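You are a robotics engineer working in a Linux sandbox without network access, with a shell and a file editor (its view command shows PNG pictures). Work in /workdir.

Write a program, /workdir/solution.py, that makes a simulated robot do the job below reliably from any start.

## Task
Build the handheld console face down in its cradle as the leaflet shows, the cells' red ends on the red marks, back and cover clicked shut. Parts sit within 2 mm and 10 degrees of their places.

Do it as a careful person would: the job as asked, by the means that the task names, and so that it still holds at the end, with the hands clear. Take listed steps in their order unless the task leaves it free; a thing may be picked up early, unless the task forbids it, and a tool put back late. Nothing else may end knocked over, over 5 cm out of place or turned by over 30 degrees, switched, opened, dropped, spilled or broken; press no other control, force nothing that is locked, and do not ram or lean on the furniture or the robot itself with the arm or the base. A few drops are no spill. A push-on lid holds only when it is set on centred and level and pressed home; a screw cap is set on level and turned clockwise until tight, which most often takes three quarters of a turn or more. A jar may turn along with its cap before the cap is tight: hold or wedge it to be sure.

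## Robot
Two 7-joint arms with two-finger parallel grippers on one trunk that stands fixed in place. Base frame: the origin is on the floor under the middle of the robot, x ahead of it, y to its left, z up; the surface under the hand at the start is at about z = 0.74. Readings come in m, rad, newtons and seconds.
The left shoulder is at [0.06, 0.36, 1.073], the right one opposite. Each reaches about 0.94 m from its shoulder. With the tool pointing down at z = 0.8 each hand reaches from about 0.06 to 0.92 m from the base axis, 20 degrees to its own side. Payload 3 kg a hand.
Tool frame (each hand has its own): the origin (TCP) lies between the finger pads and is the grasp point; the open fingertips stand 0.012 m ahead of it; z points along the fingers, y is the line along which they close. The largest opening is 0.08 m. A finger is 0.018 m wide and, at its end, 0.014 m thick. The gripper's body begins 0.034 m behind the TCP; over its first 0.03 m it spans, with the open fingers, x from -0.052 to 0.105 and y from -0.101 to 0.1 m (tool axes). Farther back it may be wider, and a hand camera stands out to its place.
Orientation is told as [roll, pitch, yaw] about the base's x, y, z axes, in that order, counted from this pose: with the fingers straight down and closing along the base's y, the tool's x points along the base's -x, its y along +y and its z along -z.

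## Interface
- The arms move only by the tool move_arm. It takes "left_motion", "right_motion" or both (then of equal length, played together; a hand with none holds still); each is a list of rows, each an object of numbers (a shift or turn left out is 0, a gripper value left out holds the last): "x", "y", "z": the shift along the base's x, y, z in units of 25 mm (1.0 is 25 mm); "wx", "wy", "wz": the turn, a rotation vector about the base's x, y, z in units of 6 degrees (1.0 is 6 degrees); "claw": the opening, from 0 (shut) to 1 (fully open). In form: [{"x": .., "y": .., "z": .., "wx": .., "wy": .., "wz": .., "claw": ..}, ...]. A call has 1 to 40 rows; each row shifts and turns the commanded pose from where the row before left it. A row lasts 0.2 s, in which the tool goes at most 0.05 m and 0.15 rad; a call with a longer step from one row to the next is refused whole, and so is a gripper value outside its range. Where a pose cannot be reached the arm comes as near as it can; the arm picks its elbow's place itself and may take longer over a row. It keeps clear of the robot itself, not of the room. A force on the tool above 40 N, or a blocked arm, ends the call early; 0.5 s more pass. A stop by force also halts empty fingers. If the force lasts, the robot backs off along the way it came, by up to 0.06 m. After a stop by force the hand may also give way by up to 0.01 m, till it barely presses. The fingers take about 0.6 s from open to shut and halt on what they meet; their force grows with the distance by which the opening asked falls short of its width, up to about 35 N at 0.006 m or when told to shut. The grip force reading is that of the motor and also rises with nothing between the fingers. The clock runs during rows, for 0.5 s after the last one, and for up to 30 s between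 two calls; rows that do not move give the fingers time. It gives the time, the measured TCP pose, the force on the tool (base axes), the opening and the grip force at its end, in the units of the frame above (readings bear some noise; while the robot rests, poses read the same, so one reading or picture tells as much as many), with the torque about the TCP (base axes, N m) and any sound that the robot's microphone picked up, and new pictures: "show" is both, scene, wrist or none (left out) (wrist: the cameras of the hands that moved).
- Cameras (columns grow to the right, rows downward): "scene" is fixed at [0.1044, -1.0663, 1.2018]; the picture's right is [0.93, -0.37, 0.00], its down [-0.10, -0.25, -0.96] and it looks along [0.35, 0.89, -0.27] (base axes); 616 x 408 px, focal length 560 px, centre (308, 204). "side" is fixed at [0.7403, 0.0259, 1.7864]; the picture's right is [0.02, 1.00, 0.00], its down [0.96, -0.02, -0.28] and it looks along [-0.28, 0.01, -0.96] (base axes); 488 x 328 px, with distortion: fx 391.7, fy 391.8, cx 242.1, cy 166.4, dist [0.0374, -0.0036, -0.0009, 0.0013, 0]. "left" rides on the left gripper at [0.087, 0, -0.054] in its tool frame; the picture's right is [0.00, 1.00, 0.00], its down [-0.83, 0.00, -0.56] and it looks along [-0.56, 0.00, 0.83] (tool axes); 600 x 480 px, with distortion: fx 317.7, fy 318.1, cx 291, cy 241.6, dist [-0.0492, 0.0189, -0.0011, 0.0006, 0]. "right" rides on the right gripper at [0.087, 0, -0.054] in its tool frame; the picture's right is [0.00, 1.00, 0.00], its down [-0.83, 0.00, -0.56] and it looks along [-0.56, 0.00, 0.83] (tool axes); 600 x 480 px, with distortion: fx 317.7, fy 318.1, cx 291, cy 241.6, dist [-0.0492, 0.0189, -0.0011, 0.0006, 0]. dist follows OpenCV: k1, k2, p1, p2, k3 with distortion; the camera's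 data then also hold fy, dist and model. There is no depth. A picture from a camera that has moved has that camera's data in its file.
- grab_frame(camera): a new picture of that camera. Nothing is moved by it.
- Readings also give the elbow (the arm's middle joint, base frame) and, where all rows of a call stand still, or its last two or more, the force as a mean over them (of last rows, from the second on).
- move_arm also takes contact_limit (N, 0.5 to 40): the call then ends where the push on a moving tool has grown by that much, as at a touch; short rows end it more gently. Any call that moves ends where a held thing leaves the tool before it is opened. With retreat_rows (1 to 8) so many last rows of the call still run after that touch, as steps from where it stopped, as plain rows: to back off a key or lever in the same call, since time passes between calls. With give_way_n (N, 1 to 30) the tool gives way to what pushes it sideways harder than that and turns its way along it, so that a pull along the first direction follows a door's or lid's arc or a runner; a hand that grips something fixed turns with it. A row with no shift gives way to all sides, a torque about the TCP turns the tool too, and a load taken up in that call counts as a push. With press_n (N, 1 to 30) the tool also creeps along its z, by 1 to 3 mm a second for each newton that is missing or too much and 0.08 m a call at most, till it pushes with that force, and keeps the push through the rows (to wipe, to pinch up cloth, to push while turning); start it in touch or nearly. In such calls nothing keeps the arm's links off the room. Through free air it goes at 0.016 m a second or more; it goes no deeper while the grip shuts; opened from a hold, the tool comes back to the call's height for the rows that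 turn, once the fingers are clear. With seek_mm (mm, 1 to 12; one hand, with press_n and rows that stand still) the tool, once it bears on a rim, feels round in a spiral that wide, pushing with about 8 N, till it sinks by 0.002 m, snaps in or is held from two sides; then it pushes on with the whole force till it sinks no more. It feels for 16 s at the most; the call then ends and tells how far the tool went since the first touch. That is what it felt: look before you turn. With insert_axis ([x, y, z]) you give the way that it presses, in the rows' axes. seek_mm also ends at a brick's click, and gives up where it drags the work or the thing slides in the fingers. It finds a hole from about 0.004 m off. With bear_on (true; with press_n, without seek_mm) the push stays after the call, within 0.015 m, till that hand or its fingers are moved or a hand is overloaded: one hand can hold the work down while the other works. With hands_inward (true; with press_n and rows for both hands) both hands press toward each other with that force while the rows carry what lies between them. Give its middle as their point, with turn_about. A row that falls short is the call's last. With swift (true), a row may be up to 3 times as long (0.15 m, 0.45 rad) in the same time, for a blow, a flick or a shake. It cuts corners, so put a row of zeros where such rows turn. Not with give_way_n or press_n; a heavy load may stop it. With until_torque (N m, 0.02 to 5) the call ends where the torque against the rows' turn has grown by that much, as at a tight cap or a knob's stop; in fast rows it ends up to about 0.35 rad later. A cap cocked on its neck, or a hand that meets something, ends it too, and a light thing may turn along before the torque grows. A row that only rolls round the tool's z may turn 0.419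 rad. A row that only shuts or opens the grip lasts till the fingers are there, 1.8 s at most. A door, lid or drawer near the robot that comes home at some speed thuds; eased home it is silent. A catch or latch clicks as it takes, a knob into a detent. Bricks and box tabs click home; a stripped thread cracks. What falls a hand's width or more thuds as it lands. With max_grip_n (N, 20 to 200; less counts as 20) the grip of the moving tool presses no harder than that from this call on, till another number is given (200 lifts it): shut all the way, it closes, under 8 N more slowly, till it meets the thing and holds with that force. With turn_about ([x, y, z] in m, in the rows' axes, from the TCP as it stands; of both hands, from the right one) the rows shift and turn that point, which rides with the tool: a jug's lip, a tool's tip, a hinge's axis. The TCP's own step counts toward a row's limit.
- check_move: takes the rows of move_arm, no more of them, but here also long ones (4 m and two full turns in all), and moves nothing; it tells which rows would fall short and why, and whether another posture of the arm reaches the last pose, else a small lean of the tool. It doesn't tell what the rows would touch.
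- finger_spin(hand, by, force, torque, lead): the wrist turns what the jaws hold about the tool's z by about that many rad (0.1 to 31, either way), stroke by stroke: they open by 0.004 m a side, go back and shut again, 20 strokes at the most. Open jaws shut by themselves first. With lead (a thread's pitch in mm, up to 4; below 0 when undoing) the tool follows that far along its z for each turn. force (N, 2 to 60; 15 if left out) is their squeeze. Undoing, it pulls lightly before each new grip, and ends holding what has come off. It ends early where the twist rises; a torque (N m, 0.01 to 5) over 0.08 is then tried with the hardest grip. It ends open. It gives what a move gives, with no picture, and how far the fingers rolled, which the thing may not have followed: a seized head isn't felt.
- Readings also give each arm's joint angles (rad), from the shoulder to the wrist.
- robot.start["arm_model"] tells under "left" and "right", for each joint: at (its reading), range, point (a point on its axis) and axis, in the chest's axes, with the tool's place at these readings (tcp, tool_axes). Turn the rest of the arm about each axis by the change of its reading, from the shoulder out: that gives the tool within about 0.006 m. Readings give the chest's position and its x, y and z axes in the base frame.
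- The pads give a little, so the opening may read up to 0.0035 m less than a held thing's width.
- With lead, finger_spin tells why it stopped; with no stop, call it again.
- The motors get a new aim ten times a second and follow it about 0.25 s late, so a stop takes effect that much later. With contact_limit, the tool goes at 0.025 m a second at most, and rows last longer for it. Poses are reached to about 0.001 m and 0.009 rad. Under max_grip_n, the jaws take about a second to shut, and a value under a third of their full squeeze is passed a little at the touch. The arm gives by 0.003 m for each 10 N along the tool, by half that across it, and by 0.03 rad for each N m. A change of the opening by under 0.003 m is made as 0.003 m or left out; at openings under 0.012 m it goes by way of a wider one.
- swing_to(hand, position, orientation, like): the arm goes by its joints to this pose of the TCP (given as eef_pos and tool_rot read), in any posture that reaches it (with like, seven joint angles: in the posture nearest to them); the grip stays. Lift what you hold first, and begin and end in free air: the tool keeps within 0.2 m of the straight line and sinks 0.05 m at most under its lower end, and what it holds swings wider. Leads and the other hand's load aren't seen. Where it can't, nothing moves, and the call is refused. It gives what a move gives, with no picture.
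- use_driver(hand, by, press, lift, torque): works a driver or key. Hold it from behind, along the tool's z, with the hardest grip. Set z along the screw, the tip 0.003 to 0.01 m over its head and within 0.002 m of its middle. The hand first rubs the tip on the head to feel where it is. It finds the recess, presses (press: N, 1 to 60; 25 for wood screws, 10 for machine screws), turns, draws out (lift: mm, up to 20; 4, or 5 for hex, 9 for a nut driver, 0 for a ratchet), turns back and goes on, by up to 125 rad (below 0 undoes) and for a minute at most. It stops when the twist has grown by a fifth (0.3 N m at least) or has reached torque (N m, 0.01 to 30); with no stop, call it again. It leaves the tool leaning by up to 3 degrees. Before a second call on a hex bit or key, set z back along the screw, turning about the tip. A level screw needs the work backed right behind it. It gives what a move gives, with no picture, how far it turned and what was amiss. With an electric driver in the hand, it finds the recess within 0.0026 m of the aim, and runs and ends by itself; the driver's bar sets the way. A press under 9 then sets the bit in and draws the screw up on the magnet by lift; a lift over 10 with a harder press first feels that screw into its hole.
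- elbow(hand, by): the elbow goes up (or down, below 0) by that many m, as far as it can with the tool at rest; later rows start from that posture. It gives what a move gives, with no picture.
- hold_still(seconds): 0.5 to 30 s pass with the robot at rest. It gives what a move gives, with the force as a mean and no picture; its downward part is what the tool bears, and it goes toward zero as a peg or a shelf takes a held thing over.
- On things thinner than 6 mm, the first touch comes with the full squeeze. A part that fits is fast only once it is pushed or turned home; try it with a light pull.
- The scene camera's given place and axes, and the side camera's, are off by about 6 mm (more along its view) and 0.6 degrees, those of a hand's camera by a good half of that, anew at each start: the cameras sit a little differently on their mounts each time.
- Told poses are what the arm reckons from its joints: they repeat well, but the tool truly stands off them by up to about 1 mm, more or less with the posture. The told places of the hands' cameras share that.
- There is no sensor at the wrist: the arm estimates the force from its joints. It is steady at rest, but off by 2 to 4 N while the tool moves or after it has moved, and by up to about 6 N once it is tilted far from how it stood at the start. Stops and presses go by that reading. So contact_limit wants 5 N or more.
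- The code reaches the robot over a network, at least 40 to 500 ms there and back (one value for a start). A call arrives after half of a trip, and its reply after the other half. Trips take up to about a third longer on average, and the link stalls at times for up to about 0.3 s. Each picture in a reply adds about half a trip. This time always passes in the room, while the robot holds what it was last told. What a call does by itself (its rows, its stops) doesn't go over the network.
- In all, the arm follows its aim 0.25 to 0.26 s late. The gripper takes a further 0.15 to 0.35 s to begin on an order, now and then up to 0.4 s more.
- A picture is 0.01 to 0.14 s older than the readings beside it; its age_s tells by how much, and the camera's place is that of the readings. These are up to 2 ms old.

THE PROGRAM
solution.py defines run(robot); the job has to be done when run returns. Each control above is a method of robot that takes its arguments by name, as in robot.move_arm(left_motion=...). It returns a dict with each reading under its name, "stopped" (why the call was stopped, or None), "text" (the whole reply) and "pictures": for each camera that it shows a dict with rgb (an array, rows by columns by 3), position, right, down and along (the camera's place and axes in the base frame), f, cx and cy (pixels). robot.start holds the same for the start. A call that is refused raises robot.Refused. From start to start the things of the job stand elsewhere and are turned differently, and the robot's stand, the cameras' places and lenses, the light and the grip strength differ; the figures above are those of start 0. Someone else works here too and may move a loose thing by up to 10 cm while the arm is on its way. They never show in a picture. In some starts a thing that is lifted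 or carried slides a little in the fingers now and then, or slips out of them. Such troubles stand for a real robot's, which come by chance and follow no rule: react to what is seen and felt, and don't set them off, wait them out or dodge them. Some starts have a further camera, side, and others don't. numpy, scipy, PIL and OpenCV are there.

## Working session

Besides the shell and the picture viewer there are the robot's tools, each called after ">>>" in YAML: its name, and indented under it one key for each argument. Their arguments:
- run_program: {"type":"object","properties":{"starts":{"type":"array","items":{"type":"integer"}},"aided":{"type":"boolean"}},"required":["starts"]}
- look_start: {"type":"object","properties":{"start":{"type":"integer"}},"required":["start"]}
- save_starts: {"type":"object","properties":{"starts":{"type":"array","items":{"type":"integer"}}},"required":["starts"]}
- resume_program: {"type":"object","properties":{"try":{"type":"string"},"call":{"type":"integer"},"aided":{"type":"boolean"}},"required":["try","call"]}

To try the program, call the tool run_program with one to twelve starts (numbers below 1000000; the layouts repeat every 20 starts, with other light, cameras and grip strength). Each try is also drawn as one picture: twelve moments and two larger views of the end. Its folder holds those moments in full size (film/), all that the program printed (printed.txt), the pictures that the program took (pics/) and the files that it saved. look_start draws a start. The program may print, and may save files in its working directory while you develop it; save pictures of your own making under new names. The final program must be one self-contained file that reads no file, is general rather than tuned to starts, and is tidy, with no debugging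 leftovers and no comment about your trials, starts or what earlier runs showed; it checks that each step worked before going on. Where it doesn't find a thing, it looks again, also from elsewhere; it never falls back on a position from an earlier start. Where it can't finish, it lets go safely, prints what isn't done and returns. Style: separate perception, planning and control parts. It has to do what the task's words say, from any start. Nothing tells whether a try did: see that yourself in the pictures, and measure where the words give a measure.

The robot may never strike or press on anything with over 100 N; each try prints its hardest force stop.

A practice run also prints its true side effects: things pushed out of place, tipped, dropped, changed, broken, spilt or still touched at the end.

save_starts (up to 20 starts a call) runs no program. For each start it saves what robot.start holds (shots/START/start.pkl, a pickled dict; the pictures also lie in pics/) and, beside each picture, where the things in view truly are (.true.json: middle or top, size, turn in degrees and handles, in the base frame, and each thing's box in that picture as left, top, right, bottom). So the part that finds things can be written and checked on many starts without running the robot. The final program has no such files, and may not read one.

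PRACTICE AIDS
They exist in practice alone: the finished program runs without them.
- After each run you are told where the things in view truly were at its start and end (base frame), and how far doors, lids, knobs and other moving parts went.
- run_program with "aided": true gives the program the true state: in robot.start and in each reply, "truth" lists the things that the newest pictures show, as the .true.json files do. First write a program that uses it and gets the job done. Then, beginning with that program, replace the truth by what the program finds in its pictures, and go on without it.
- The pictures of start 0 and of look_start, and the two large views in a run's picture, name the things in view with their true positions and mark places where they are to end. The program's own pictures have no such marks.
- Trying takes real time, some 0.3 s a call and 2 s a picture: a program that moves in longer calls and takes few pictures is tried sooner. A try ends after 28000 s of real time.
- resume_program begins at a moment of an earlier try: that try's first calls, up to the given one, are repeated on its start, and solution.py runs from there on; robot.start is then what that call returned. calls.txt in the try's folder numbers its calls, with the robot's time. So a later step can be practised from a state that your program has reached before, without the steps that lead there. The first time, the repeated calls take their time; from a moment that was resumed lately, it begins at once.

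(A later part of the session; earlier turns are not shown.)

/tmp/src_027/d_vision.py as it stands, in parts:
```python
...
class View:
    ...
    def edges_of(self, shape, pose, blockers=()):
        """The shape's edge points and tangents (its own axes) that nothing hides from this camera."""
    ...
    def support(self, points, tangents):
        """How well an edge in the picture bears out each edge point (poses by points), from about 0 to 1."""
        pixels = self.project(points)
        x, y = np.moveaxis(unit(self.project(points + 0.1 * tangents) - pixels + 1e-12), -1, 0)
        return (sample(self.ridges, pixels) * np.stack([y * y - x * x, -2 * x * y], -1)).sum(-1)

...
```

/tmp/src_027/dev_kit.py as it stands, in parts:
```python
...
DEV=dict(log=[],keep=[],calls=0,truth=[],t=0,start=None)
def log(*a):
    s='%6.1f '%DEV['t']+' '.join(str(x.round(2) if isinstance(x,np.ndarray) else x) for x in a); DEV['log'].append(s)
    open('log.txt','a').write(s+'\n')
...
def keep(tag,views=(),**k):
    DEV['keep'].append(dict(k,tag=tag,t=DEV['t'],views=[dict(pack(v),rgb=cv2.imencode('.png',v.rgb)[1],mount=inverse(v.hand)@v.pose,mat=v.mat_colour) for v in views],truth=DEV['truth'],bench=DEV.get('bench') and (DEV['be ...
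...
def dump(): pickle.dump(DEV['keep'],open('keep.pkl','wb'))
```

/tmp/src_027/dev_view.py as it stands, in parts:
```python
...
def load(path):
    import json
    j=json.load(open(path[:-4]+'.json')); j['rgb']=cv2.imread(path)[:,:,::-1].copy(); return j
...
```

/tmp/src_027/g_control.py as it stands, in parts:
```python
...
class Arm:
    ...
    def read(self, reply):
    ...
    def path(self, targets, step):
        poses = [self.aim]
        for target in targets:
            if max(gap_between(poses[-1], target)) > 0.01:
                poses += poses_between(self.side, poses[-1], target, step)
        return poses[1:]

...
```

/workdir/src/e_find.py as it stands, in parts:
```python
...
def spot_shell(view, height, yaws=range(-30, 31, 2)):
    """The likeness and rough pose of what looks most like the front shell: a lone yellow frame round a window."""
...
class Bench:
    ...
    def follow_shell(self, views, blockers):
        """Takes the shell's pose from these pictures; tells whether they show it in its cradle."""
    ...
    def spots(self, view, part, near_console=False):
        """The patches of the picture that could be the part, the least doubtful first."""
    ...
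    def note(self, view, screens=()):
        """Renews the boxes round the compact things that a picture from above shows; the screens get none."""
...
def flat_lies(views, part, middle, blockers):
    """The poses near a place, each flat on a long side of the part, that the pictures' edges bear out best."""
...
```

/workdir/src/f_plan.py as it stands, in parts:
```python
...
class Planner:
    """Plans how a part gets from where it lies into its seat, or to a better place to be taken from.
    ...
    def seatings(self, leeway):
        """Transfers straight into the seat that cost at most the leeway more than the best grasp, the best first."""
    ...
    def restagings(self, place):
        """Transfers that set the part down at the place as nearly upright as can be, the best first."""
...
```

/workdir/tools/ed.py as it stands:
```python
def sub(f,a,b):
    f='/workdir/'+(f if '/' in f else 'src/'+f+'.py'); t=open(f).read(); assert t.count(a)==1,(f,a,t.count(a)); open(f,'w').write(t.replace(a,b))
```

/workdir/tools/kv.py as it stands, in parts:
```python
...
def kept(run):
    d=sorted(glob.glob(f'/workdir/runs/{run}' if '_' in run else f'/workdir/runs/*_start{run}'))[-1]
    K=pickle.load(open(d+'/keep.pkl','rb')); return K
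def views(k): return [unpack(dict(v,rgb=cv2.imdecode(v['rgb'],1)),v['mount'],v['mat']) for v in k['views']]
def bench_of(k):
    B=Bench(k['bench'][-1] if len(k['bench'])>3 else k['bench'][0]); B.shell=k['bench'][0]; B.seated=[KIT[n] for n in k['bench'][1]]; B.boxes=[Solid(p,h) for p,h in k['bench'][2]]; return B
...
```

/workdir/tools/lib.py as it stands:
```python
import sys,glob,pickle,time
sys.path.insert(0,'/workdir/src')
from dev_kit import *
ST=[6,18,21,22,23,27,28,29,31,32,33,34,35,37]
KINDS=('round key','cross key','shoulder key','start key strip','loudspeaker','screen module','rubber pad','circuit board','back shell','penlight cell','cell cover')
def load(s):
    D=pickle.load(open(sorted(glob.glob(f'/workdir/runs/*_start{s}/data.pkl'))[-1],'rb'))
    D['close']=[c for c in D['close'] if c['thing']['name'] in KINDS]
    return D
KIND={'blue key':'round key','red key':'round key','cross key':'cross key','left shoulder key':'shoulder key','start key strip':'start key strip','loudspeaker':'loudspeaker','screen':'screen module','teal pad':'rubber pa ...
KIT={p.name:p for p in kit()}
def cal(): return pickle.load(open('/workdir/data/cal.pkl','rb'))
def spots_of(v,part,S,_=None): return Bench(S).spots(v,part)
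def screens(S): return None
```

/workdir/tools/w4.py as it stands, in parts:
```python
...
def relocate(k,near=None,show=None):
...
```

```bash
cd /workdir/tools; Q=1 python3 lg.py 031 | cut -c1-520
```

```text
== 031_start60
148.5 BLUE KEY: SEATR 0>0 d8.1 ok
218.3 RED KEY: SEATL 0>0 d9.0 CHECK(0.1,-0.7,-0.2|-2,-2,-0|0.10) seen(12,64,4 t31 s0.67 w2.8) [drawing [ 1.92  2.2  -0.  ] [ 0.5 -1.4 -0.1]] [drawn [ 0.2 -1.6 -0.9]] ok
337.9 CROSS KEY: SEATL 0>0 d9.0 ok
393.2 LEFT SHOU: restR 0>0 d0.0 SEATL 0>0 d4.0 ok
518.9 RIGHT SHO: SEATR 0>0 d0.0 >> stopped in row 4 (right hand): contact [SETBACK the part did not go in] SEATR 0>0 d0.0 REF[0.19, -0.47, 0.0, -0.0, 0.0, -0.08, 0.23] ok
656.5 START KEY: SEATR 0>0 d9.5 >> stopped in row 12 (right hand): the held thing left the tool [SETBACK the part did not get where it should] CHECK(1.5,-0.0,4.6|0,-9,-0|0.37) [drawing [ 1.89  2.19 -0.  ] [-0.6 -0.5  4.4]] [drawn [-0.6 -0.4 -0.4]] ok
752.1 LOUDSPEAK: SEATR 0>0 d5.7 ok
815.3 SCREEN: SEATR 0>0 d3.1 ok
872.6 TEAL PAD: SEATR 0>0 d6.0 REF[-0.57, -0.5, 0.0, 0.0, -0.0, 0.03, 0.29] HOVER[0.62, -0.01, -0.44, -0.24, -0.33, -0.02, 0.48] ok
942.7 PURPLE PA: SEATR 0>0 d6.8 ok
999.6 CIRCUIT B: SEATL 0>0 d0.0 ok
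1082.0 BACK SHEL: SEATL 0>0 d0.0 CHECK(-0.3,0.0,1.3|0,-0,-0|0.45) >> stopped in row 9 (left hand): contact >> heard: snap ok
1178.0 NEAR CELL: SEATL 0>0 d5.6 CHECK(0.4,0.2,7.1|-0,-3,1|0.42) >> stopped in row 10 (left hand): contact >> heard: snap ok
1279.2 FAR CELL: SEATL 0>0 d5.6 CHECK(0.2,0.3,6.6|2,0,0|0.39) >> stopped in row 10 (left hand): contact >> heard: snap ok
1375.5 COVER: SEATL 0>0 d0.0 CHECK(0.0,0.0,0.9|-0,2,-1|0.37) >> heard: snap CHECK(0.2,-0.6,1.4|1,0,0|0.33) ok
== 031_start61
169.4 BLUE KEY: SEATR 0>0 d8.1 CHECK(0.0,-0.3,1.3|-1,1,-0|0.62) ok
261.1 RED KEY: SEATR 0>0 d9.0 ok
324.0 CROSS KEY: SEATR 0>0 d9.0 ok
390.4 LEFT SHOU: restL 0>0 d0.0 seen(-140,-20,-6 t0 s0.38 w1.4) SEATL 0>0 d4.0 ok
516.7 RIGHT SHO: seen(-117,-246,-6 t0 s0.38 w1.5) restR 0>0 d0.0 seen(-140,-20,-6 t0 s0.38 w1.5) SEATR 0>0 d0.0 ok
635.9 START KEY: SEATR 0>0 d9.5 ok
693.3 LOUDSPEAK: seen(144,-300,-11 t175 s0.55 w2.2) restR 24>48 d0.3 seen(-113,-67,2 t180 s0.65 w3.4) restR 36>48 d0.0 REF[1.4, 0.21, -0.0, 0.0, -0.0, 0.0, 0.34] seen(-115,-69,2 t180 s0.54 w2.7) restR 24>36 d0.0 seen(-117,-63,3 t113 s0.37 w0.4) [nothing at [ 0.01 -0.33 11.82]] [nothing at [  81.73 -158.85   -0.4 ]] seen(-140,172,10 t180 s0.08 w-4.1) seen(-142,101,10 t160 s0.13 w-3.9) seen(-42,183,-1 t38 s0.14 w-2.1) seen(-116,-63,3 t116 s0.34 w0.5) [nothing at [ 0.01 -0.33 11.82]] [nothing at [-117.7   -60.29   -0.
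1303.7 SCREEN: SEATR 0>0 d3.1 ok
1386.9 TEAL PAD: SEATR 0>0 d6.0 ok
1464.7 PURPLE PA: SEATR 0>0 d6.8 LIFT[-0.01, 0.19, -2.14, -0.37, -0.03, 0.39, 0.24] ok
1563.8 CIRCUIT B: SEATL 0>0 d0.0 ok
1646.2 BACK SHEL: SEATL 0>0 d0.0 ok >> heard: snap ok
1802.8 NEAR CELL: SEATL 0>0 d5.6 CHECK(0.3,-0.1,7.2|0,1,-0|0.43) >> heard: snap | stopped in row 10 (left hand): contact ok
1920.0 FAR CELL: SEATL 0>0 d5.6 CHECK(-0.2,-0.2,7.2|0,-0,1|0.41) >> stopped in row 11 (left hand): contact >> heard: snap ok
2026.6 COVER: SEATL 0>0 d0.0 CHECK(0.1,0.3,3.0|0,-3,-0|0.33) >> heard: snap CHECK(-0.1,0.4,1.6|0,3,0|0.39) >> stopped in row 8 (left hand): contact CHECK(-0.1,0.5,0.9|0,2,0|0.41)
== 031_start62
148.9 BLUE KEY: SEATL 0>0 d8.1 ok
209.4 RED KEY: restL 0>0 d0.0 SEATL 0>0 d9.0 ok
305.9 CROSS KEY: restR 0>0 d0.0 SEATL 0>0 d9.0 ok
409.8 LEFT SHOU: SEATL 0>0 d4.0 ok
460.6 RIGHT SHO: SEATL 5>5 d0.2 ok
520.1 START KEY: SEATL 0>0 d9.5 ok
571.8 LOUDSPEAK: restR 24>24 d0.0 SEATL 0>0 d5.7 ok
695.4 SCREEN: restR 6>6 d0.0 SEATL 0>0 d3.1 >> stopped in row 7 (left hand): the held thing left the tool [SETBACK the part did not get where it should] seen(-54,-58,6 t33 s0.65 w4.1) restL 33>0 d0.0 >> stopped in row 5 (left hand): contact SEATL 0>0 d3.1 ok
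898.0 TEAL PAD: restR 0>0 d0.6 SEATL 0>0 d6.0 settle13(-0.0,0.1,0.8) ok
1065.4 PURPLE PA: SEATL 0>0 d6.8 CHECK(-0.1,0.4,2.5|-4,-2,1|0.54) ok
1177.5 CIRCUIT B: SEATL 0>0 d0.0 ok
1256.3 BACK SHEL: SEATL 0>0 d0.0 ok >> heard: snap CHECK(0.4,0.3,-1.9|-0,0,-0|0.56)
1397.0 NEAR CELL: SEATL 0>0 d5.6 >> stopped in row 15 (left hand): the held thing left the tool [SETBACK the part did not get where it should] rescL 6>6 d0.0 tight >> stopped in row 4 (left hand): the held thing left the tool [SETBACK the part did not get where it should] SEATL 0>0 d5.6 CHECK(0.1,0.0,7.1|-0,-3,0|0.51) >> stopped in row 10 (left hand): contact >> heard: snap ok
1605.8 FAR CELL: seen(-41,472,-25 t24 s0.15 w-2.0) [nothing at [ 58.08 317.64   3.57]] [nothing at [-56.54 509.44 -10.43]] [nothing at [-237.75   78.87  -10.43]] rescL 6>6 d0.0 tight SEATL 0>0 d5.6 SHELL[1.56, 0.11, 0.23, 0.08, -0.1, 0.4, 0.33] CHECK(-0.5,-0.1,6.7|-0,-2,-0|0.47) >> stopped in row 9 (left hand): contact >> heard: snap CHECK(0.2,0.2,1.0|-1,-2,0|0.42)
1833.6 COVER: SEATL 0>0 d0.0 >> stopped in row 11 (left hand): contact CHECK(0.1,0.6,1.9|-0,-2,0|0.41) >> stopped in row 8 (left hand): contact >> heard: snap ok
== 031_start63
133.2 BLUE KEY: seen(-191,208,-15 t76 s0.40 w1.1) restR 28>48 d0.0 >> heard: thud | stopped in row 39 (right hand): the held thing left the tool [SETBACK the part did not get where it should] SEATR 0>0 d8.1 ok
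233.0 RED KEY: SEATR 0>0 d9.0 ok
284.8 CROSS KEY: SEATR 0>0 d9.0 ok
341.6 LEFT SHOU: restR 0>0 d0.0 SEATR 0>0 d4.0 ok
441.8 RIGHT SHO: seen(-194,-206,-12 t33 s0.62 w2.5) restR 33>0 d0.0 [SHORT right [ 399.6 -162.   792.4] [14.81  3.32 23.76  0.11  0.21 -0.18] -69 [1.649, 0.679, -0.88, 2.889, -0.07, -0.574, 0.925]] [SHORT right [ 391.8 -163.9  794.2] [ 7.85  1.37  1.8  -0.39  0.25 -0.25] -69 [1.682, 0.668, -0.888, 2.911, -0.047, -0.567, 0.916]] [SHORT right [ 390.5 -164.1  791.4] [ 6.55  1.17 29.32 -0.39  0.25 -0.13] -69 [1.698, 0.695, -0.906, 2.909, -0.087, -0.574, 0.965]] [SETBACK the fingers met something on their way down] seen
562.1 START KEY: seen(-190,-327,-19 t73 s0.51 w2.2) restR 13>48 d0.0 SEATR 0>0 d9.5 ok
647.6 LOUDSPEAK: SEATR 0>0 d5.7 ok
704.6 SCREEN: SEATR 0>0 d3.1 ok
758.7 TEAL PAD: SEATR 0>0 d6.0 ok
822.9 PURPLE PA: SEATR 0>0 d6.8 ok
875.4 CIRCUIT B: SEATL 0>0 d0.0 ok
934.3 BACK SHEL: SEATL 0>0 d0.0 ok >> heard: snap ok
1029.2 NEAR CELL: SEATL 0>0 d5.6 CHECK(0.1,0.2,7.1|-1,-1,-0|0.41) >> stopped in row 10 (left hand): contact >> heard: snap ok
1126.2 FAR CELL: SEATL 0>0 d5.6 HOVER[-0.72, 0.24, 0.2, -0.74, 0.92, -0.28, 0.44] [SETBACK the part has slid in the fingers] SEATL 0>0 d5.6 HOVER[-0.66, 0.07, -0.4, -0.39, 0.35, 0.32, 0.4] CHECK(-0.1,-0.1,6.6|1,-0,1|0.40) >> stopped in row 10 (left hand): contact >> heard: snap ok
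1257.4 COVER: seen(-177,342,-12 t25 s0.63 w2.2) restL 25>0 d0.0 [SETBACK the place is taken] seen(-177,342,-12 t24 s0.64 w2.4) restL 24>0 d0.0 SEATL 0>0 d0.0 CHECK(0.2,0.2,2.0|0,-1,-0|0.35) >> stopped in row 8 (left hand): contact >> heard: snap ok
== 031_start64
144.7 BLUE KEY: SEATR 0>0 d8.1 ok
201.3 RED KEY: SEATR 0>0 d9.0 ok
253.7 CROSS KEY: SEATR 0>0 d9.0 ok
301.7 LEFT SHOU: SEATR 0>0 d4.0 ok
373.0 RIGHT SHO: SEATR 0>0 d0.0 ok
438.6 START KEY: SEATR 0>0 d9.5 ok
492.9 LOUDSPEAK: SEATR 0>0 d5.7 ok
557.1 SCREEN: SEATR 0>0 d3.1 ok
604.9 TEAL PAD: SEATR 0>0 d6.0 ok
662.6 PURPLE PA: SEATR 0>0 d6.8 LIFT[-0.01, -0.13, -1.77, -0.03, 0.46, -0.35, 0.22] ok
710.9 CIRCUIT B: SEATL 0>0 d0.0 ok
779.9 BACK SHEL: SEATL 0>0 d0.0 HOVER[-0.1, 0.04, 0.59, -0.46, -0.54, 0.09, 0.45] HOVER[-0.06, 0.06, 0.6, -0.44, -0.48, 0.11, 0.44] ok >> stopped in row 9 (left hand): contact >> heard: snap ok
897.8 NEAR CELL: SEATL 0>0 d5.6 CHECK(-0.2,0.2,6.9|1,-0,-0|0.47) >> heard: snap ok
1026.7 FAR CELL: SEATL 0>0 d5.6 CHECK(-0.2,0.3,7.2|0,4,0|0.45) >> heard: snap ok
1139.8 COVER: seen(-50,362,-8 t27 s0.66 w2.6) restL 27>0 d0.0 [SETBACK the place is taken] seen(-51,362,-8 t27 s0.65 w2.6) restL 27>0 d0.0 SEATL 0>0 d0.0 CHECK(0.4,0.5,2.1|-0,-1,0|0.43) >> stopped in row 8 (left hand): contact >> heard: snap CHECK(-0.1,0.0,2.2|0,-1,-0|0.34) CHECK(-0.3,0.4,3.0|1,0,0|0.30)
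== 031_start65
139.6 BLUE KEY: SEATR 0>0 d3.7 ok
192.5 RED KEY: SEATR 0>0 d9.0 ok
251.3 CROSS KEY: SEATR 0>0 d9.0 ok
310.5 LEFT SHOU: restR 0>0 d0.0 REF[-3.09, -3.06, -0.0, 0.0, -0.0, -0.04, 0.01] [SETBACK the part is not where it was] SEATR 0>0 d4.0 >> stopped in row 3 (right hand): contact [SETBACK the part did not go in] SEATR 0>0 d4.0 REF[0.06, 0.16, 0.0, 0.0, -0.0, -0.7, 0.32] ok
458.1 RIGHT SHO: seen(-138,90,14 t137 s0.34 w-0.4) restL 0>0 d0.0 SEATL 0>0 d0.0 REF[0.31, 0.28, 0.0, 0.0, 0.0, 0.03, 0.34] >> stopped in row 12 (left hand): the held thing left the tool [SETBACK the part did not get where it should] SEATL 0>0 d0.0 ok
625.9 START KEY: SEATR 0>0 d9.5 >> stopped in row 13 (right hand): the held thing left the tool [SETBACK the part did not get where it should] SEATR 0>0 d9.5 ok
723.0 LOUDSPEAK: SEATR 0>0 d5.7 ok
782.0 SCREEN: SEATR 0>0 d3.1 ok
851.3 TEAL PAD: SEATR 0>0 d6.0 ok
939.6 PURPLE PA: SEATR 0>0 d6.8 ok
1021.2 CIRCUIT B: SEATR 0>0 d0.0 ok
1103.6 BACK SHEL: SEATL 0>0 d0.0 SHELL[0.64, -1.71, 0.0, -0.02, -0.02, 0.47, 0.39] ok >> stopped in row 9 (left hand): contact >> heard: snap SHELL[0.66, -2.01, -0.22, -0.01, -0.02, 0.37, 0.37] ok
1263.0 NEAR CELL: SEATL 0>0 d5.6 CHECK(-0.1,0.4,6.7|0,1,0|0.44) >> stopped in row 10 (left hand): contact >> heard: snap ok
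1393.6 FAR CELL: SEATL 0>0 d5.6 CHECK(-0.3,-0.3,7.2|-0,3,-0|0.39) >> stopped in row 10 (left hand): contact >> heard: snap ok
1498.7 COVER: seen(-166,355,-8 t18 s0.60 w2.6) restL 18>0 d0.0 [SETBACK the place is taken] seen(-167,355,-8 t18 s0.62 w2.6) restL 18>0 d0.0 SEATL 0>0 d0.0 HOVER[1.25, -0.11, 2.45, 0.61, -0.1, 0.44, 0.33] >> stopped in row 10 (left hand): contact [SETBACK the part has slid in the fingers] SEATL 0>0 d0.0 CHECK(0.5,0.5,2.1|-0,-2,-0|0.40) >> stopped in row 8 (left hand): contact >> heard: snap ok
== 031_start66
141.2 BLUE KEY: SEATR 0>0 d3.7 ok
200.9 RED KEY: SEATR 0>0 d9.0 ok
251.0 CROSS KEY: [lost from sight at [-181.37 -145.94    1.  ]] seen(-106,-282,-0 t90 s0.17 w-0.8) seen(-145,87,9 t49 s0.26 w-2.1) seen(-141,179,11 t87 s0.21 w-2.7) [nothing at [-71.26 -62.54   1.  ]] SEATL 0>0 d9.0 ok
404.1 LEFT SHOU: seen(-110,-381,-10 t180 s0.51 w3.0) restR 48>30 d0.9 seen(-116,-188,-1 t90 s0.49 w3.0) restR 36>30 d0.0 SEATR 0>0 d4.0 ok
553.2 RIGHT SHO: SEATR 0>0 d0.0 ok
614.7 START KEY: SEATR 0>0 d9.5 ok
662.5 LOUDSPEAK: seen(146,-329,-10 t114 s0.61 w3.1) restR 30>42 d0.0 SEATR 0>0 d5.7 ok
756.7 SCREEN: SEATR 0>0 d3.1 ok
813.5 TEAL PAD: SEATR 0>0 d6.0 ok
871.6 PURPLE PA: SEATR 0>0 d6.8 ok
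924.1 CIRCUIT B: SEATL 0>0 d0.0 >> stopped in row 7 (left hand): the held thing left the tool [SETBACK the part did not get where it should] SEATL 3>0 d0.0 ok
1028.6 BACK SHEL: SEATL 0>0 d0.0 CHECK(-0.5,0.2,1.0|0,0,-0|0.47) >> stopped in row 9 (left hand): contact >> heard: snap ok
1113.9 NEAR CELL: SEATL 0>0 d5.6 HOVER[0.32, 0.08, 1.04, -0.58, 0.77, -0.2, 0.52] [SETBACK the part has slid in the fingers] SEATL 0>0 d5.6 >> stopped in row 4 (left hand): the held thing left the tool [SETBACK the part did not get where it should] SEATL 0>0 d5.6 CHECK(0.1,0.2,7.0|-0,-0,-0|0.46) >> stopped in row 10 (left hand): contact >> heard: snap ok
1297.1 FAR CELL: SEATL 0>0 d5.6 CHECK(-0.4,0.2,7.2|0,2,-0|0.39) >> heard: snap ok
1375.0 COVER: SEATL 0>0 d0.0 CHECK(-0.1,0.4,1.9|0,-1,-0|0.41) >> stopped in row 8 (left hand): contact >> heard: snap ok
== 031_start67
142.2 BLUE KEY: SEATR 0>0 d8.1 ok
194.5 RED KEY: SEATR 0>0 d9.0 ok
251.6 CROSS KEY: SEATR 0>0 d9.0 ok
304.9 LEFT SHOU: restR 0>0 d0.0 seen(-120,-30,-6 t0 s0.37 w1.5) SEATL 0>0 d4.0 ok
412.2 RIGHT SHO: SEATR 0>0 d0.0 ok
477.4 START KEY: seen(-142,-368,-18 t84 s0.37 w0.8) seen(88,18,-2 t125 s0.14 w-2.1) seen(83,23,-7 t69 s0.08 w-2.1) seen(-141,-370,-19 t72 s0.49 w0.4) restR 12>48 d0.0 SEATR 0>0 d9.5 ok
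695.3 LOUDSPEAK: SEATL 0>0 d5.7
== 031_start68
146.8 BLUE KEY: SEATR 0>0 d3.7 ok
200.3 RED KEY: SEATR 0>0 d9.0 ok
254.9 CROSS KEY: seen(-190,-113,-13 t51 s0.53 w1.9) restR 51>0 d0.0 [SHORT right [431.7 -73.8 767. ] [-0.85 -0.89  7.08  0.09  0.1  -0.07] 100 [2.04, 1.274, -0.988, 2.651, -0.061, -0.579, -1.506]] [SETBACK the fingers met something on their way down] seen(-190,-113,-12 t52 s0.40 w0.8) restR 34>18 d0.0 SEATR 0>0 d9.0 LIFT[-0.0, -0.12, -0.79, -0.04, 0.06, 0.01, 0.22] HOVER[-0.63, 0.2, -0.97, -0.28, 0.41, -0.3, 0.2] [SETBACK the part has slid in the fingers] SEATR 0>0 d9.0 LIFT[-0.0, -0.1, -2.23, -0.57, -1.2, 0.36, 0.
455.3 LEFT SHOU: [lost from sight at [ -51.92 -221.45    1.  ]] seen(-208,95,-10 t180 s0.54 w3.2) restR 24>48 d0.5 REF[-0.03, 0.89, 0.0, 0.0, -0.0, 0.81, 0.33] seen(-125,-20,-2 t90 s0.48 w2.6) restR 54>24 d0.0 seen(-129,-22,4 t180 s0.54 w3.2) restR 24>36 d0.0 seen(-125,-24,-2 t94 s0.48 w1.5) restR 22>42 d0.0 seen(-122,-28,-6 t0 s0.35 w1.3) SEATR 0>0 d4.0 SHELL[0.45, 0.1, -0.35, -0.19, 0.05, -1.26, 0.47] ok
702.4 RIGHT SHO: SEATR 0>0 d0.0 SHELL[0.28, -0.17, 0.37, 0.05, -0.03, -1.25, 0.47] SHELL[0.09, 0.5, -0.35, 0.03, 0.02, -1.08, 0.41] ok
772.0 START KEY: seen(-149,-371,-18 t75 s0.53 w2.4) rescR 16>16 d0.0 tight REF[0.21, 0.21, 0.0, 0.0, -0.0, -0.19, 0.29] LIFT[0.0, 0.1, -3.98, 0.05, 0.01, -0.05, 0.04] seen(-103,-199,-2 t82 s0.39 w1.2) restL 46>30 d0.0 REF[-0.8, -0.36, 0.0, -0.0, 0.0, -0.08, 0.34] SEATL 0>0 d9.5 SHELL[0.07, 0.57, 0.24, 0.2, -0.01, -1.08, 0.44] SHELL[0.4, 0.03, 0.23, 0.01, -0.17, -1.04, 0.43] ok
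979.1 LOUDSPEAK: SEATR 2>0 d5.7 SHELL[1.09, -0.38, 0.01, 0.01, -0.16, -1.18, 0.5] SHELL[0.98, 0.43, -0.05, -0.03, -0.11, -1.15, 0.51] ok
1080.9 SCREEN: SEATR 0>0 d3.1 SHELL[-0.47, 0.02, -0.14, -0.23, 0.02, -1.25, 0.27] SHELL[0.01, -0.02, -0.15, 0.24, -0.04, -1.21, 0.38] ok
1175.4 TEAL PAD: SEATR 0>0 d6.0 SHELL[0.58, 0.13, 0.21, 0.08, -0.02, -1.35, 0.4] LIFT[0.0, -0.09, -4.1, 0.34, 0.21, -0.12, 0.17] HOVER[-0.12, -0.04, 0.03, -0.2, 0.25, -0.08, 0.18] SHELL[0.95, 0.1, -0.04, -0.22, -0.2, -1.28, 0.43] CHECK(0.1,-0.1,0.2|0,1,0|0.15) seen(5,56,12 t16 s0.58 w4.2) >> stopped in row 11 (right hand): contact [drawing [-1.07 -3.   -0.  ] [-0.9 -1.4  1.8]] [drawn [-0.9  1.   0.8]] SHELL[0.4, -0.35, -0.19, -0.1, -0.14, -1.08, 0.43] CHECK(-0.0,-0.0,-0.1|2,-1,-1|0.16) seen(5,56,12 t15 s0.52 w3.9) 
1415.7 PURPLE PA: SEATR 0>0 d6.8 SHELL[0.02, -0.08, 0.11, 0.06, 0.01, -1.01, 0.43] ok
1516.8 CIRCUIT B: SEATL 0>0 d0.0 ok
1599.4 BACK SHEL: SEATL 0>0 d0.0 ok >> stopped in row 9 (left hand): contact >> heard: snap ok
1723.6 NEAR CELL: SEATL 0>0 d5.6 CHECK(0.1,0.2,6.8|-0,-3,0|0.48) >> stopped in row 9 (left hand): contact >> heard: snap ok
1847.4 FAR CELL: SEATL 0>0 d5.6 CHECK(-0.3,-0.1,6.9|1,1,1|0.49) >> stopped in row 10 (left hand): contact >> heard: snap ok
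1945.8 COVER: seen(-57,366,-9 t25 s0.60 w1.7) restL 25>0 d0.0 [SETBACK the place is taken] seen(-58,366,-9 t28 s0.57 w0.9) restL 28>0 d0.0 SEATL 0>0 d0.0 CHECK(0.1,0.2,1.6|0,-1,-0|0.41) >> stopped in row 8 (left hand): contact >> heard: snap ok
== 031_start69
137.8 BLUE KEY: SEATR 0>0 d8.1 ok
188.4 RED KEY: SEATR 0>0 d9.0 ok
241.1 CROSS KEY: SEATR 0>0 d9.0 ok
289.8 LEFT SHOU: SEATR 0>0 d4.0 ok
347.5 RIGHT SHO: seen(-188,-336,-10 t53 s0.57 w1.7) [cannot follow right] restL 47>6 d0.0 SEATL 0>0 d0.0 ok
464.0 START KEY: SEATL 0>0 d9.5 ok
517.9 LOUDSPEAK: SEATR 0>0 d5.7 ok
590.3 SCREEN: SEATR 0>0 d3.1 ok
641.8 TEAL PAD: SEATR 0>0 d6.0 ok
698.2 PURPLE PA: SEATR 0>0 d6.8 ok
748.2 CIRCUIT B: SEATL 0>0 d0.0 ok
808.2 BACK SHEL: SEATL 0>0 d0.0 ok >> heard: snap CHECK(0.8,0.7,-0.9|0,0,1|0.53)
904.4 NEAR CELL: rescL 2>2 d0.0 tight SEATL 0>0 d5.6 CHECK(-0.2,0.3,6.9|0,-0,-0|0.51) >> stopped in row 10 (left hand): contact >> heard: snap ok
1050.7 FAR CELL: SEATL 0>0 d5.6 CHECK(-0.2,0.3,5.0|0,-0,1|0.45) >> stopped in row 8 (left hand): contact >> heard: snap ok
1136.7 COVER: SEATL 0>0 d0.0 CHECK(0.3,0.2,2.1|0,-2,-0|0.44) >> heard: snap ok
== 031_start70
176.2 BLUE KEY: SEATR 0>0 d3.7 ok
234.1 RED KEY: SEATR 0>0 d9.0 >> stopped in row 4 (right hand): the held thing left the tool [SETBACK the part did not get where it should] SEATR 0>0 d9.0 ok
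328.0 CROSS KEY: SEATR 0>0 d9.0 ok
390.0 LEFT SHOU: [lost from sight at [-192.58 -155.29  -13.  ]] SEATR 0>0 d4.0 ok
466.0 RIGHT SHO: seen(-214,-235,-16 t94 s0.47 w2.1) restR 22>48 d0.0 REF[-0.26, -0.04, 0.0, -0.0, -0.0, 0.19, 0.26] restL 0>0 d0.0 SEATL 0>0 d0.0 REF[0.56, 0.05, 0.0, 0.0, 0.0, 0.09, 0.33] ok
614.5 START KEY: SEATL 0>0 d9.5 ok
669.2 LOUDSPEAK: restR 0>0 d0.0 SEATR 4>0 d5.7 ok
789.7 SCREEN: SEATR 0>0 d3.1 ok
859.4 TEAL PAD: SEATR 0>0 d6.0 ok
919.3 PURPLE PA: SEATR 0>0 d6.8 CHECK(0.1,-0.4,2.2|3,2,1|0.41) ok
1005.1 CIRCUIT B: SEATL 0>0 d0.0 ok
1073.7 BACK SHEL: SEATL 0>0 d0.0 ok >> heard: snap CHECK(0.2,0.6,-0.9|0,0,0|0.47)
1168.5 NEAR CELL: SEATL 0>0 d5.6 CHECK(-0.2,0.1,7.1|0,5,-0|0.42) >> heard: snap ok
1270.8 FAR CELL: SEATL 0>0 d5.6 CHECK(0.0,-0.1,7.0|1,-0,0|0.42) [SHORT left [597.76  90.55 814.7 ] [ 1.26 -0.4   3.98 -0.29  0.12  0.21] 71 [0.431, 0.55, 0.035, 2.018, -0.024, 0.574, 0.473]] >> heard: snap ok
1358.4 COVER: SEATL 0>0 d0.0 CHECK(0.4,0.5,2.4|-0,-2,0|0.37) >> heard: snap ok
== 031_start71
141.6 BLUE KEY: [nothing at [-0. -0. 12.]] SEATR 0>0 d3.7 ok
234.7 RED KEY: SEATR 0>0 d9.0 ok
291.4 CROSS KEY: SEATR 0>0 d9.0 ok
340.6 LEFT SHOU: restR 0>0 d0.0 SEATL 10>10 d2.4 ok
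433.4 RIGHT SHO: restR 0>0 d0.0 restL 0>0 d0.0 SEATR 0>0 d0.0 ok
584.7 START KEY: [nothing at [ 146.89 -217.57  -13.  ]] [nothing at [-37.44 223.7    1.  ]] seen(39,-124,-8 t56 s0.08 w-2.2) seen(-185,-284,-20 t64 s0.46 w1.5) restR 10>48 d0.0 SEATR 0>0 d9.5 ok
684.6 LOUDSPEAK: SEATR 0>0 d5.7 ok
745.8 SCREEN: SEATR 0>0 d3.1 ok
806.7 TEAL PAD: SEATR 0>0 d6.0 CHECK(-0.1,0.3,1.8|-2,-3,2|0.51) ok
877.5 PURPLE PA: SEATR 0>0 d6.8 ok
937.2 CIRCUIT B: restL 0>0 d0.0 SEATR 0>0 d0.0 ok
1047.8 BACK SHEL: restL 0>0 d0.0 SEATR 0>0 d0.0 ok >> heard: snap CHECK(0.4,-0.1,-1.2|-0,0,-0|0.56)
1201.3 NEAR CELL: SEATR 0>0 d5.6 settle13(-0.5,0.4,-1.3) CHECK(-0.3,0.2,6.8|-2,-0,-0|0.49) >> stopped in row 10 (right hand): contact >> heard: snap ok
1304.4 FAR CELL: SEATR 0>0 d5.6 CHECK(-0.3,0.3,7.0|1,1,0|0.40) >> stopped in row 10 (right hand): contact >> heard: snap ok
1389.9 COVER: seen(-193,266,-8 t20 s0.62 w2.6) restR 20>0 d0.0 [SETBACK the place is taken] seen(-193,266,-8 t18 s0.61 w2.3) restR 18>0 d0.0 SEATR 0>0 d0.0 CHECK(0.3,-0.4,1.6|1,0,0|0.44) >> heard: snap ok
```

```bash
cd /workdir/tools; export OMP_NUM_THREADS=1; cat > /tmp/m.py <<'E'
import sys,tracemalloc,builtins; sys.path.insert(0,'/workdir/tools'); sys.path.insert(0,'/workdir/src')
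from w4 import *
builtins.log=lambda *a:0; builtins.tw=tw
K=[k for k in kept('031_start61') if k['tag'] in('seen','survey','check')]
tracemalloc.start(); T=[time.time()]
def m(t): c,p=tracemalloc.get_traced_memory(); print(t,c>>20,p>>20,'%.1fs'%(time.time()-T[0])); tracemalloc.reset_peak(); T[0]=time.time()
O=views(K[0]); B=bench_of(K[1])
for v in O: B.note(v); B.spots(v,KIT['blue key'])
m('overview')
spot_shell(O[0],760); m('spot')
for n in('blue key','back shell'):
    k=[k for k in K if k['tag']=='seen' and k['part']==n][0]; g,S=relocate(k,True); m('locate '+n)
    P=Planner(B,KIT[n],g.pose,'left',B.boxes,2.5,[],[]); next(P.seatings(2),None); m('seat'); next(P.restagings(np.array([530,60,754.])),None); m('restage')
    flat_lies(views(k),KIT[n],k['place'],[]); m('flat')
V=views(K[2]); B.follow_shell(V,[]); m('follow')
E
python3 /tmp/m.py; cat > /tmp/e.py <<'E'
from ed import sub
sub('d_vision','''    poses = np.array(poses)
    found = [np.zeros((len(poses), 1))]
    for view in views:
        points, tangents = view.edges_of(shape, poses[len(poses) // 2], blockers)
        if len(points):
            axes = poses[:, :3, :3].transpose(0, 2, 1)
            found.append(view.support(points @ axes + poses[:, None, :3, 3], tangents @ axes))
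    return np.concatenate(found, 1).mean(1)
''','''    poses, totals, count = np.array(poses), np.zeros(len(poses)), 1
    for view in views:
        points, tangents = view.edges_of(shape, poses[len(poses) // 2], blockers)
        count += len(points)
        for batch in np.array_split(np.arange(len(poses)), 1 + len(poses) * len(points) // 20000) if len(points) else ():
            axes = poses[batch, :3, :3].transpose(0, 2, 1)
            totals[batch] += view.support(points @ axes + poses[batch, None, :3, 3], tangents @ axes).sum(1)
    return totals / count
''')
sub('dev_kit','''    DEV['keep'].append(dict(k,tag''','''    open('keep.pkl','ab').write(pickle.dumps(dict(k,tag''')
sub('dev_kit','''DEV['bench'].cradle)))''','''DEV['bench'].cradle))))''')
sub('dev_kit','''def dump(): pickle.dump(DEV['keep'],open('keep.pkl','wb'))''','''def dump(): import resource; log('peak MB',resource.getrusage(resource.RUSAGE_SELF).ru_maxrss//1024)''')
E
PYTHONPATH=. python3 /tmp/e.py; python3 - <<'E'
s=open('kv.py').read()
s=s.replace("    K=pickle.load(open(d+'/keep.pkl','rb')); return K","""    f=open(d+'/keep.pkl','rb'); K=[]
    while f.peek(1): k=pickle.load(f); K+=k if isinstance(k,list) else [k]
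    return K""")
open('kv.py','w').write(s)
E
python3 /tmp/m.py
```

```text
overview 41 76 1.0s
spot 41 59 0.2s
locate blue key 41 93 4.8s
seat 48 79 2.4s
restage 48 82 25.6s
flat 48 104 2.6s
locate back shell 48 100 24.6s
seat 48 82 0.4s
restage 48 82 5.7s
flat 48 212 43.6s
follow 67 407 1.9s
overview 41 76 1.0s
spot 41 59 0.2s
locate blue key 41 93 5.1s
seat 48 79 2.6s
restage 48 82 27.9s
flat 48 96 2.8s
locate back shell 48 100 24.8s
seat 48 82 0.4s
restage 48 82 5.9s
flat 48 96 37.9s
follow 67 97 1.5s
```

```bash
cd /workdir/tools; Q=1 python3 lg.py 031_start61 6 | sed -n 2p | cut -c400-1500; Q=1 python3 lg.py 031_start63 4 | sed -n 2p | cut -c450-1200; sed -n '/TEAL PAD/,/PURPLE/p' ../runs/031_start68/log.txt | grep -v "shell \[" | cut -c1-150; sed -n '/NEAR CELL/,+3p' ../runs/031_start69/log.txt | cut -c1-150;  python3 kv.py 031_start68 lifted,hover,seen teal 0:2000 30
```

```text
1175.4 TEAL PAD
1201.8   seen right [ -10.3 -280.6    3.4] tilt 0 doubt 0.06 sup 0.53 worth 4.02 n3 TRUE [-0.1  0.3 -0.3] tilt 0
1201.8   plan SEAT right w 33 open 42 lean 0>0 yaw 90>89 drop 6.0 tcp [ 0.   0.  11.8]  
1230.7    refined [0.86 0.08 0.01 0.   0.   0.07] 0.39
1236.8    settle 1 [ 0.31  0.08 -0.1 ] [-0.    0.11  0.34]
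1239.3    gripped 30.0 of 33.0 2.2
1241.4    lifted [ 0.   -0.09 -4.1   0.34  0.21 -0.12] 0.17 30.0
1247.0    hover [-0.12 -0.04  0.03 -0.2   0.25 -0.08] 0.18 30.0
1254.0    settle 3 [ 0.03 -0.05  0.17] [ 0.24  0.36 -0.29]
1255.3    hover [ 0.24  0.01 -0.01  0.7   0.68  0.  ] 0.23 30.0
1255.3    down [ 0.08 -0.18 10.61  0.24  0.36 -0.29] [ 0.2 -2.5 -0.5] entry 10.4 drop 10.4
1270.4   CHECK [ 0.14 -0.11  0.24] [0.1 0.9 0.4] 0.15 col 0.87 TRUE [0.7 2.8 3.8] tilt 16
1300.2   seen right [ 4.8 56.2 12.5] tilt 16 doubt 0.17 sup 0.58 worth 4.21 n4 TRUE [-0.   0.2 -0.4] tilt 16
1335.9      >> stopped in row 11 (right hand): the force on the tool changed by as much as was asked; the commanded pose now lies on the row's line, a
1335.9    touched [0.91 0.67 5.13] [-0.7 -1.5  0.2]
1338.0    drawing [-1.07 -3.   -0.  ] [-0.9 -1.4  1.8]
1339.6    drawn [-0.9  1.   0.8]
1353.2   CHECK [-0.01 -0.04 -0.05] [ 1.7 -0.6 -0.8] 0.16 col 0.88 TRUE [0.4 2.3 3.9] tilt 16
1376.8   seen right [ 5.3 56.2 11.8] tilt 15 doubt 0.18 sup 0.52 worth 3.86 n4 TRUE [-0.8 -0.3  0.3] tilt 16
1398.9      >> stopped in row 10 (right hand): the force on the tool changed by as much as was asked; the commanded pose now lies on the row's line, a
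1398.9    touched [0.01 0.05 5.08] [-0.9 -1.   0.6]
1401.0    drawing [-1.53 -2.97 -0.  ] [-1.  -0.3  2.1]
1402.7    drawn [-0.6  0.8  0.3]
1415.7   CHECK [0.41 0.17 1.08] [-0.6 -0.9 -0.8] 0.55 col 0.87 TRUE [-0.2 -0.2 -0.5] tilt 0
1415.7 PURPLE PAD
 904.4 NEAR CELL
 915.9   seen left [-142.5  174.2   -1.6] tilt 2 doubt 0.34 sup 0.58 worth 3.55 n3 TRUE [-0.2  0.6  0.1] tilt 7
 915.9   plan rescue left w 48.8 open 52.8 lean 2>2 yaw -180>-180 drop 0.0 tcp [ 0.  -0.6 22.2]  tight
 933.5    refined [ 0.27  0.23  0.    0.   -0.    0.25] 0.60
14
```

View /workdir/view/kv.png

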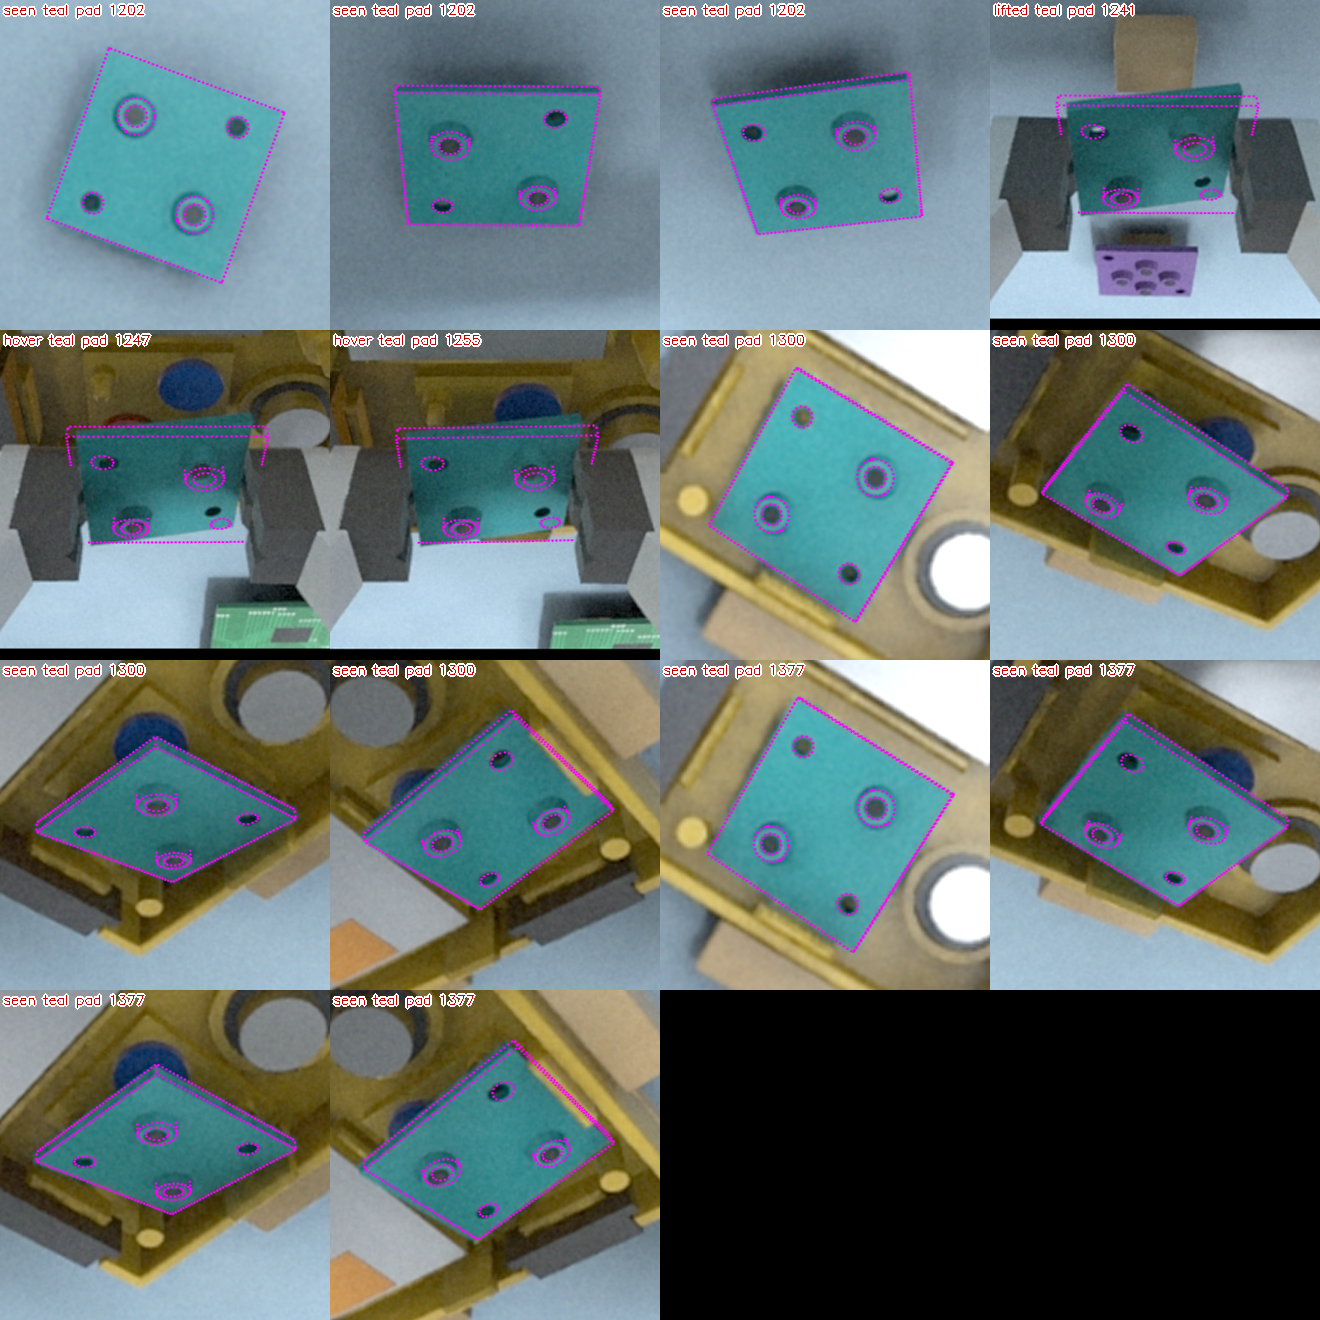

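```bash
cd /workdir/tools; python3 lg.py 031_start61 | grep -a LOUDSP | cut -c380-1700; python3 lg.py 031_start63 | grep -a "RIGHT SHO" | cut -c450-1200; grep -h "lifted" ../runs/0[23][0-9]*/log.txt | awk '$NF>29 && $NF<32.5' | sed 's/\[/ /;s/\]/ /' | awk '$NF<31{printf "%s/%s ", $5,$9}' | fold -w 200
```

```text
 w-3.9) seen(-42,183,-1 t38 s0.14 w-2.1) seen(-116,-63,3 t116 s0.34 w0.5) [nothing at [ 0.01 -0.33 11.82]] [nothing at [-117.7   -60.29   -0.4 ]] seen(-141,103,8 t180 s0.14 w-3.6) [nothing at [44.25 52.49 -0.4 ]] seen(-142,192,7 t180 s0.10 w-3.9) seen(-117,-63,3 t114 s0.42 w1.1) restR 48>30 d0.5 SEATR 0>0 d5.7 CHECK(0.1,-0.1,0.2|1,-2,-1|0.62)
574, 0.965]] [SETBACK the fingers met something on their way down] seen(-193,-206,-12 t33 s0.52 w1.5) restR 33>0 d0.0 SEATR 0>0 d0.0 CHECK(0.5,-0.3,-0.0|-0,-1,-0|0.47)
-0.35/0.41 -0.2/0.44 -0.04/0.40 -1.14/0.42 -0.3/0.39 -0.18/0.65 -1.69/0.54 0.11/0.45 -0.57/0.42 -2.08/0.38 -1.28/0.59 0.17/0.69 -0.48/0.43 -0.06/0.40 -1.4/0.70 -0.91/0.55 -2.17/0.61 0.07/0.48 0.19/0.4
9 -0.16/0.39 -0.05/0.42 0.16/0.42 0.22/0.42 -0.62/0.37 -0.23/0.56 -0.45/0.67 -1.54/0.45 -0.5/0.42 -0.31/0.40 -1.74/0.39 -0.57/0.67 -0.16/0.45 -0.87/0.46 -1.24/0.38 -0.49/0.64 -0.67/0.02 -0.06/0.68 0.0
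8/0.38 -0.37/0.42 -0.02/0.42 -0.23/0.38 -1.18/0.31 -1.09/0.58 -1.23/0.72 -0.7/0.39 -0.01/0.44 -0.27/0.43 0.26/0.41 0.12/0.41 -1.14/0.72 -0.25/0.45 -0.4/0.35 -1.9/0.39 -0.83/0.33 -0.33/0.41 -0.01/0.48 
0.13/0.38 0.06/0.40 -0.02/0.39 -0.72/0.38 -0.4/0.63 -0.74/0.51 -1.65/0.60 -0.37/0.53 0.3/0.44 -1.28/0.31 -0.4/0.37 -0.25/0.39 -1.87/0.65 0.21/0.46 -0.53/0.41 -1.09/0.70 -0.88/0.42 -0.28/0.38 -0.88/0.3
8 0.37/0.66 -1.46/0.56 -0.69/0.45 -0.06/0.38 -0.9/0.66 0.02/0.47 -0.49/0.46 0.34/0.47 0.52/0.47 -1.42/0.43 -0.06/0.79 1.02/0.52 0.14/0.52 -0.32/0.64 -1.91/0.39 -0.25/0.39 -1.26/0.68 -0.45/0.38 -2.14/0
.24 -0.52/0.45 -0.86/0.40 -0.27/0.62 -0.31/0.44 0.15/0.39 -0.43/0.42 -1.77/0.22 -0.24/0.40 -0.91/0.64 -0.44/0.37 -0.36/0.41 -0.74/0.38 -1.31/0.38 -0.19/0.74 -1.79/0.49 -0.93/0.69 -4.1/0.17 -0.01/0.37 
-0.11/0.40 -0.76/0.41 -0.35/0.37 -1.59/0.60 -0.97/0.45 0.37/0.36 
```

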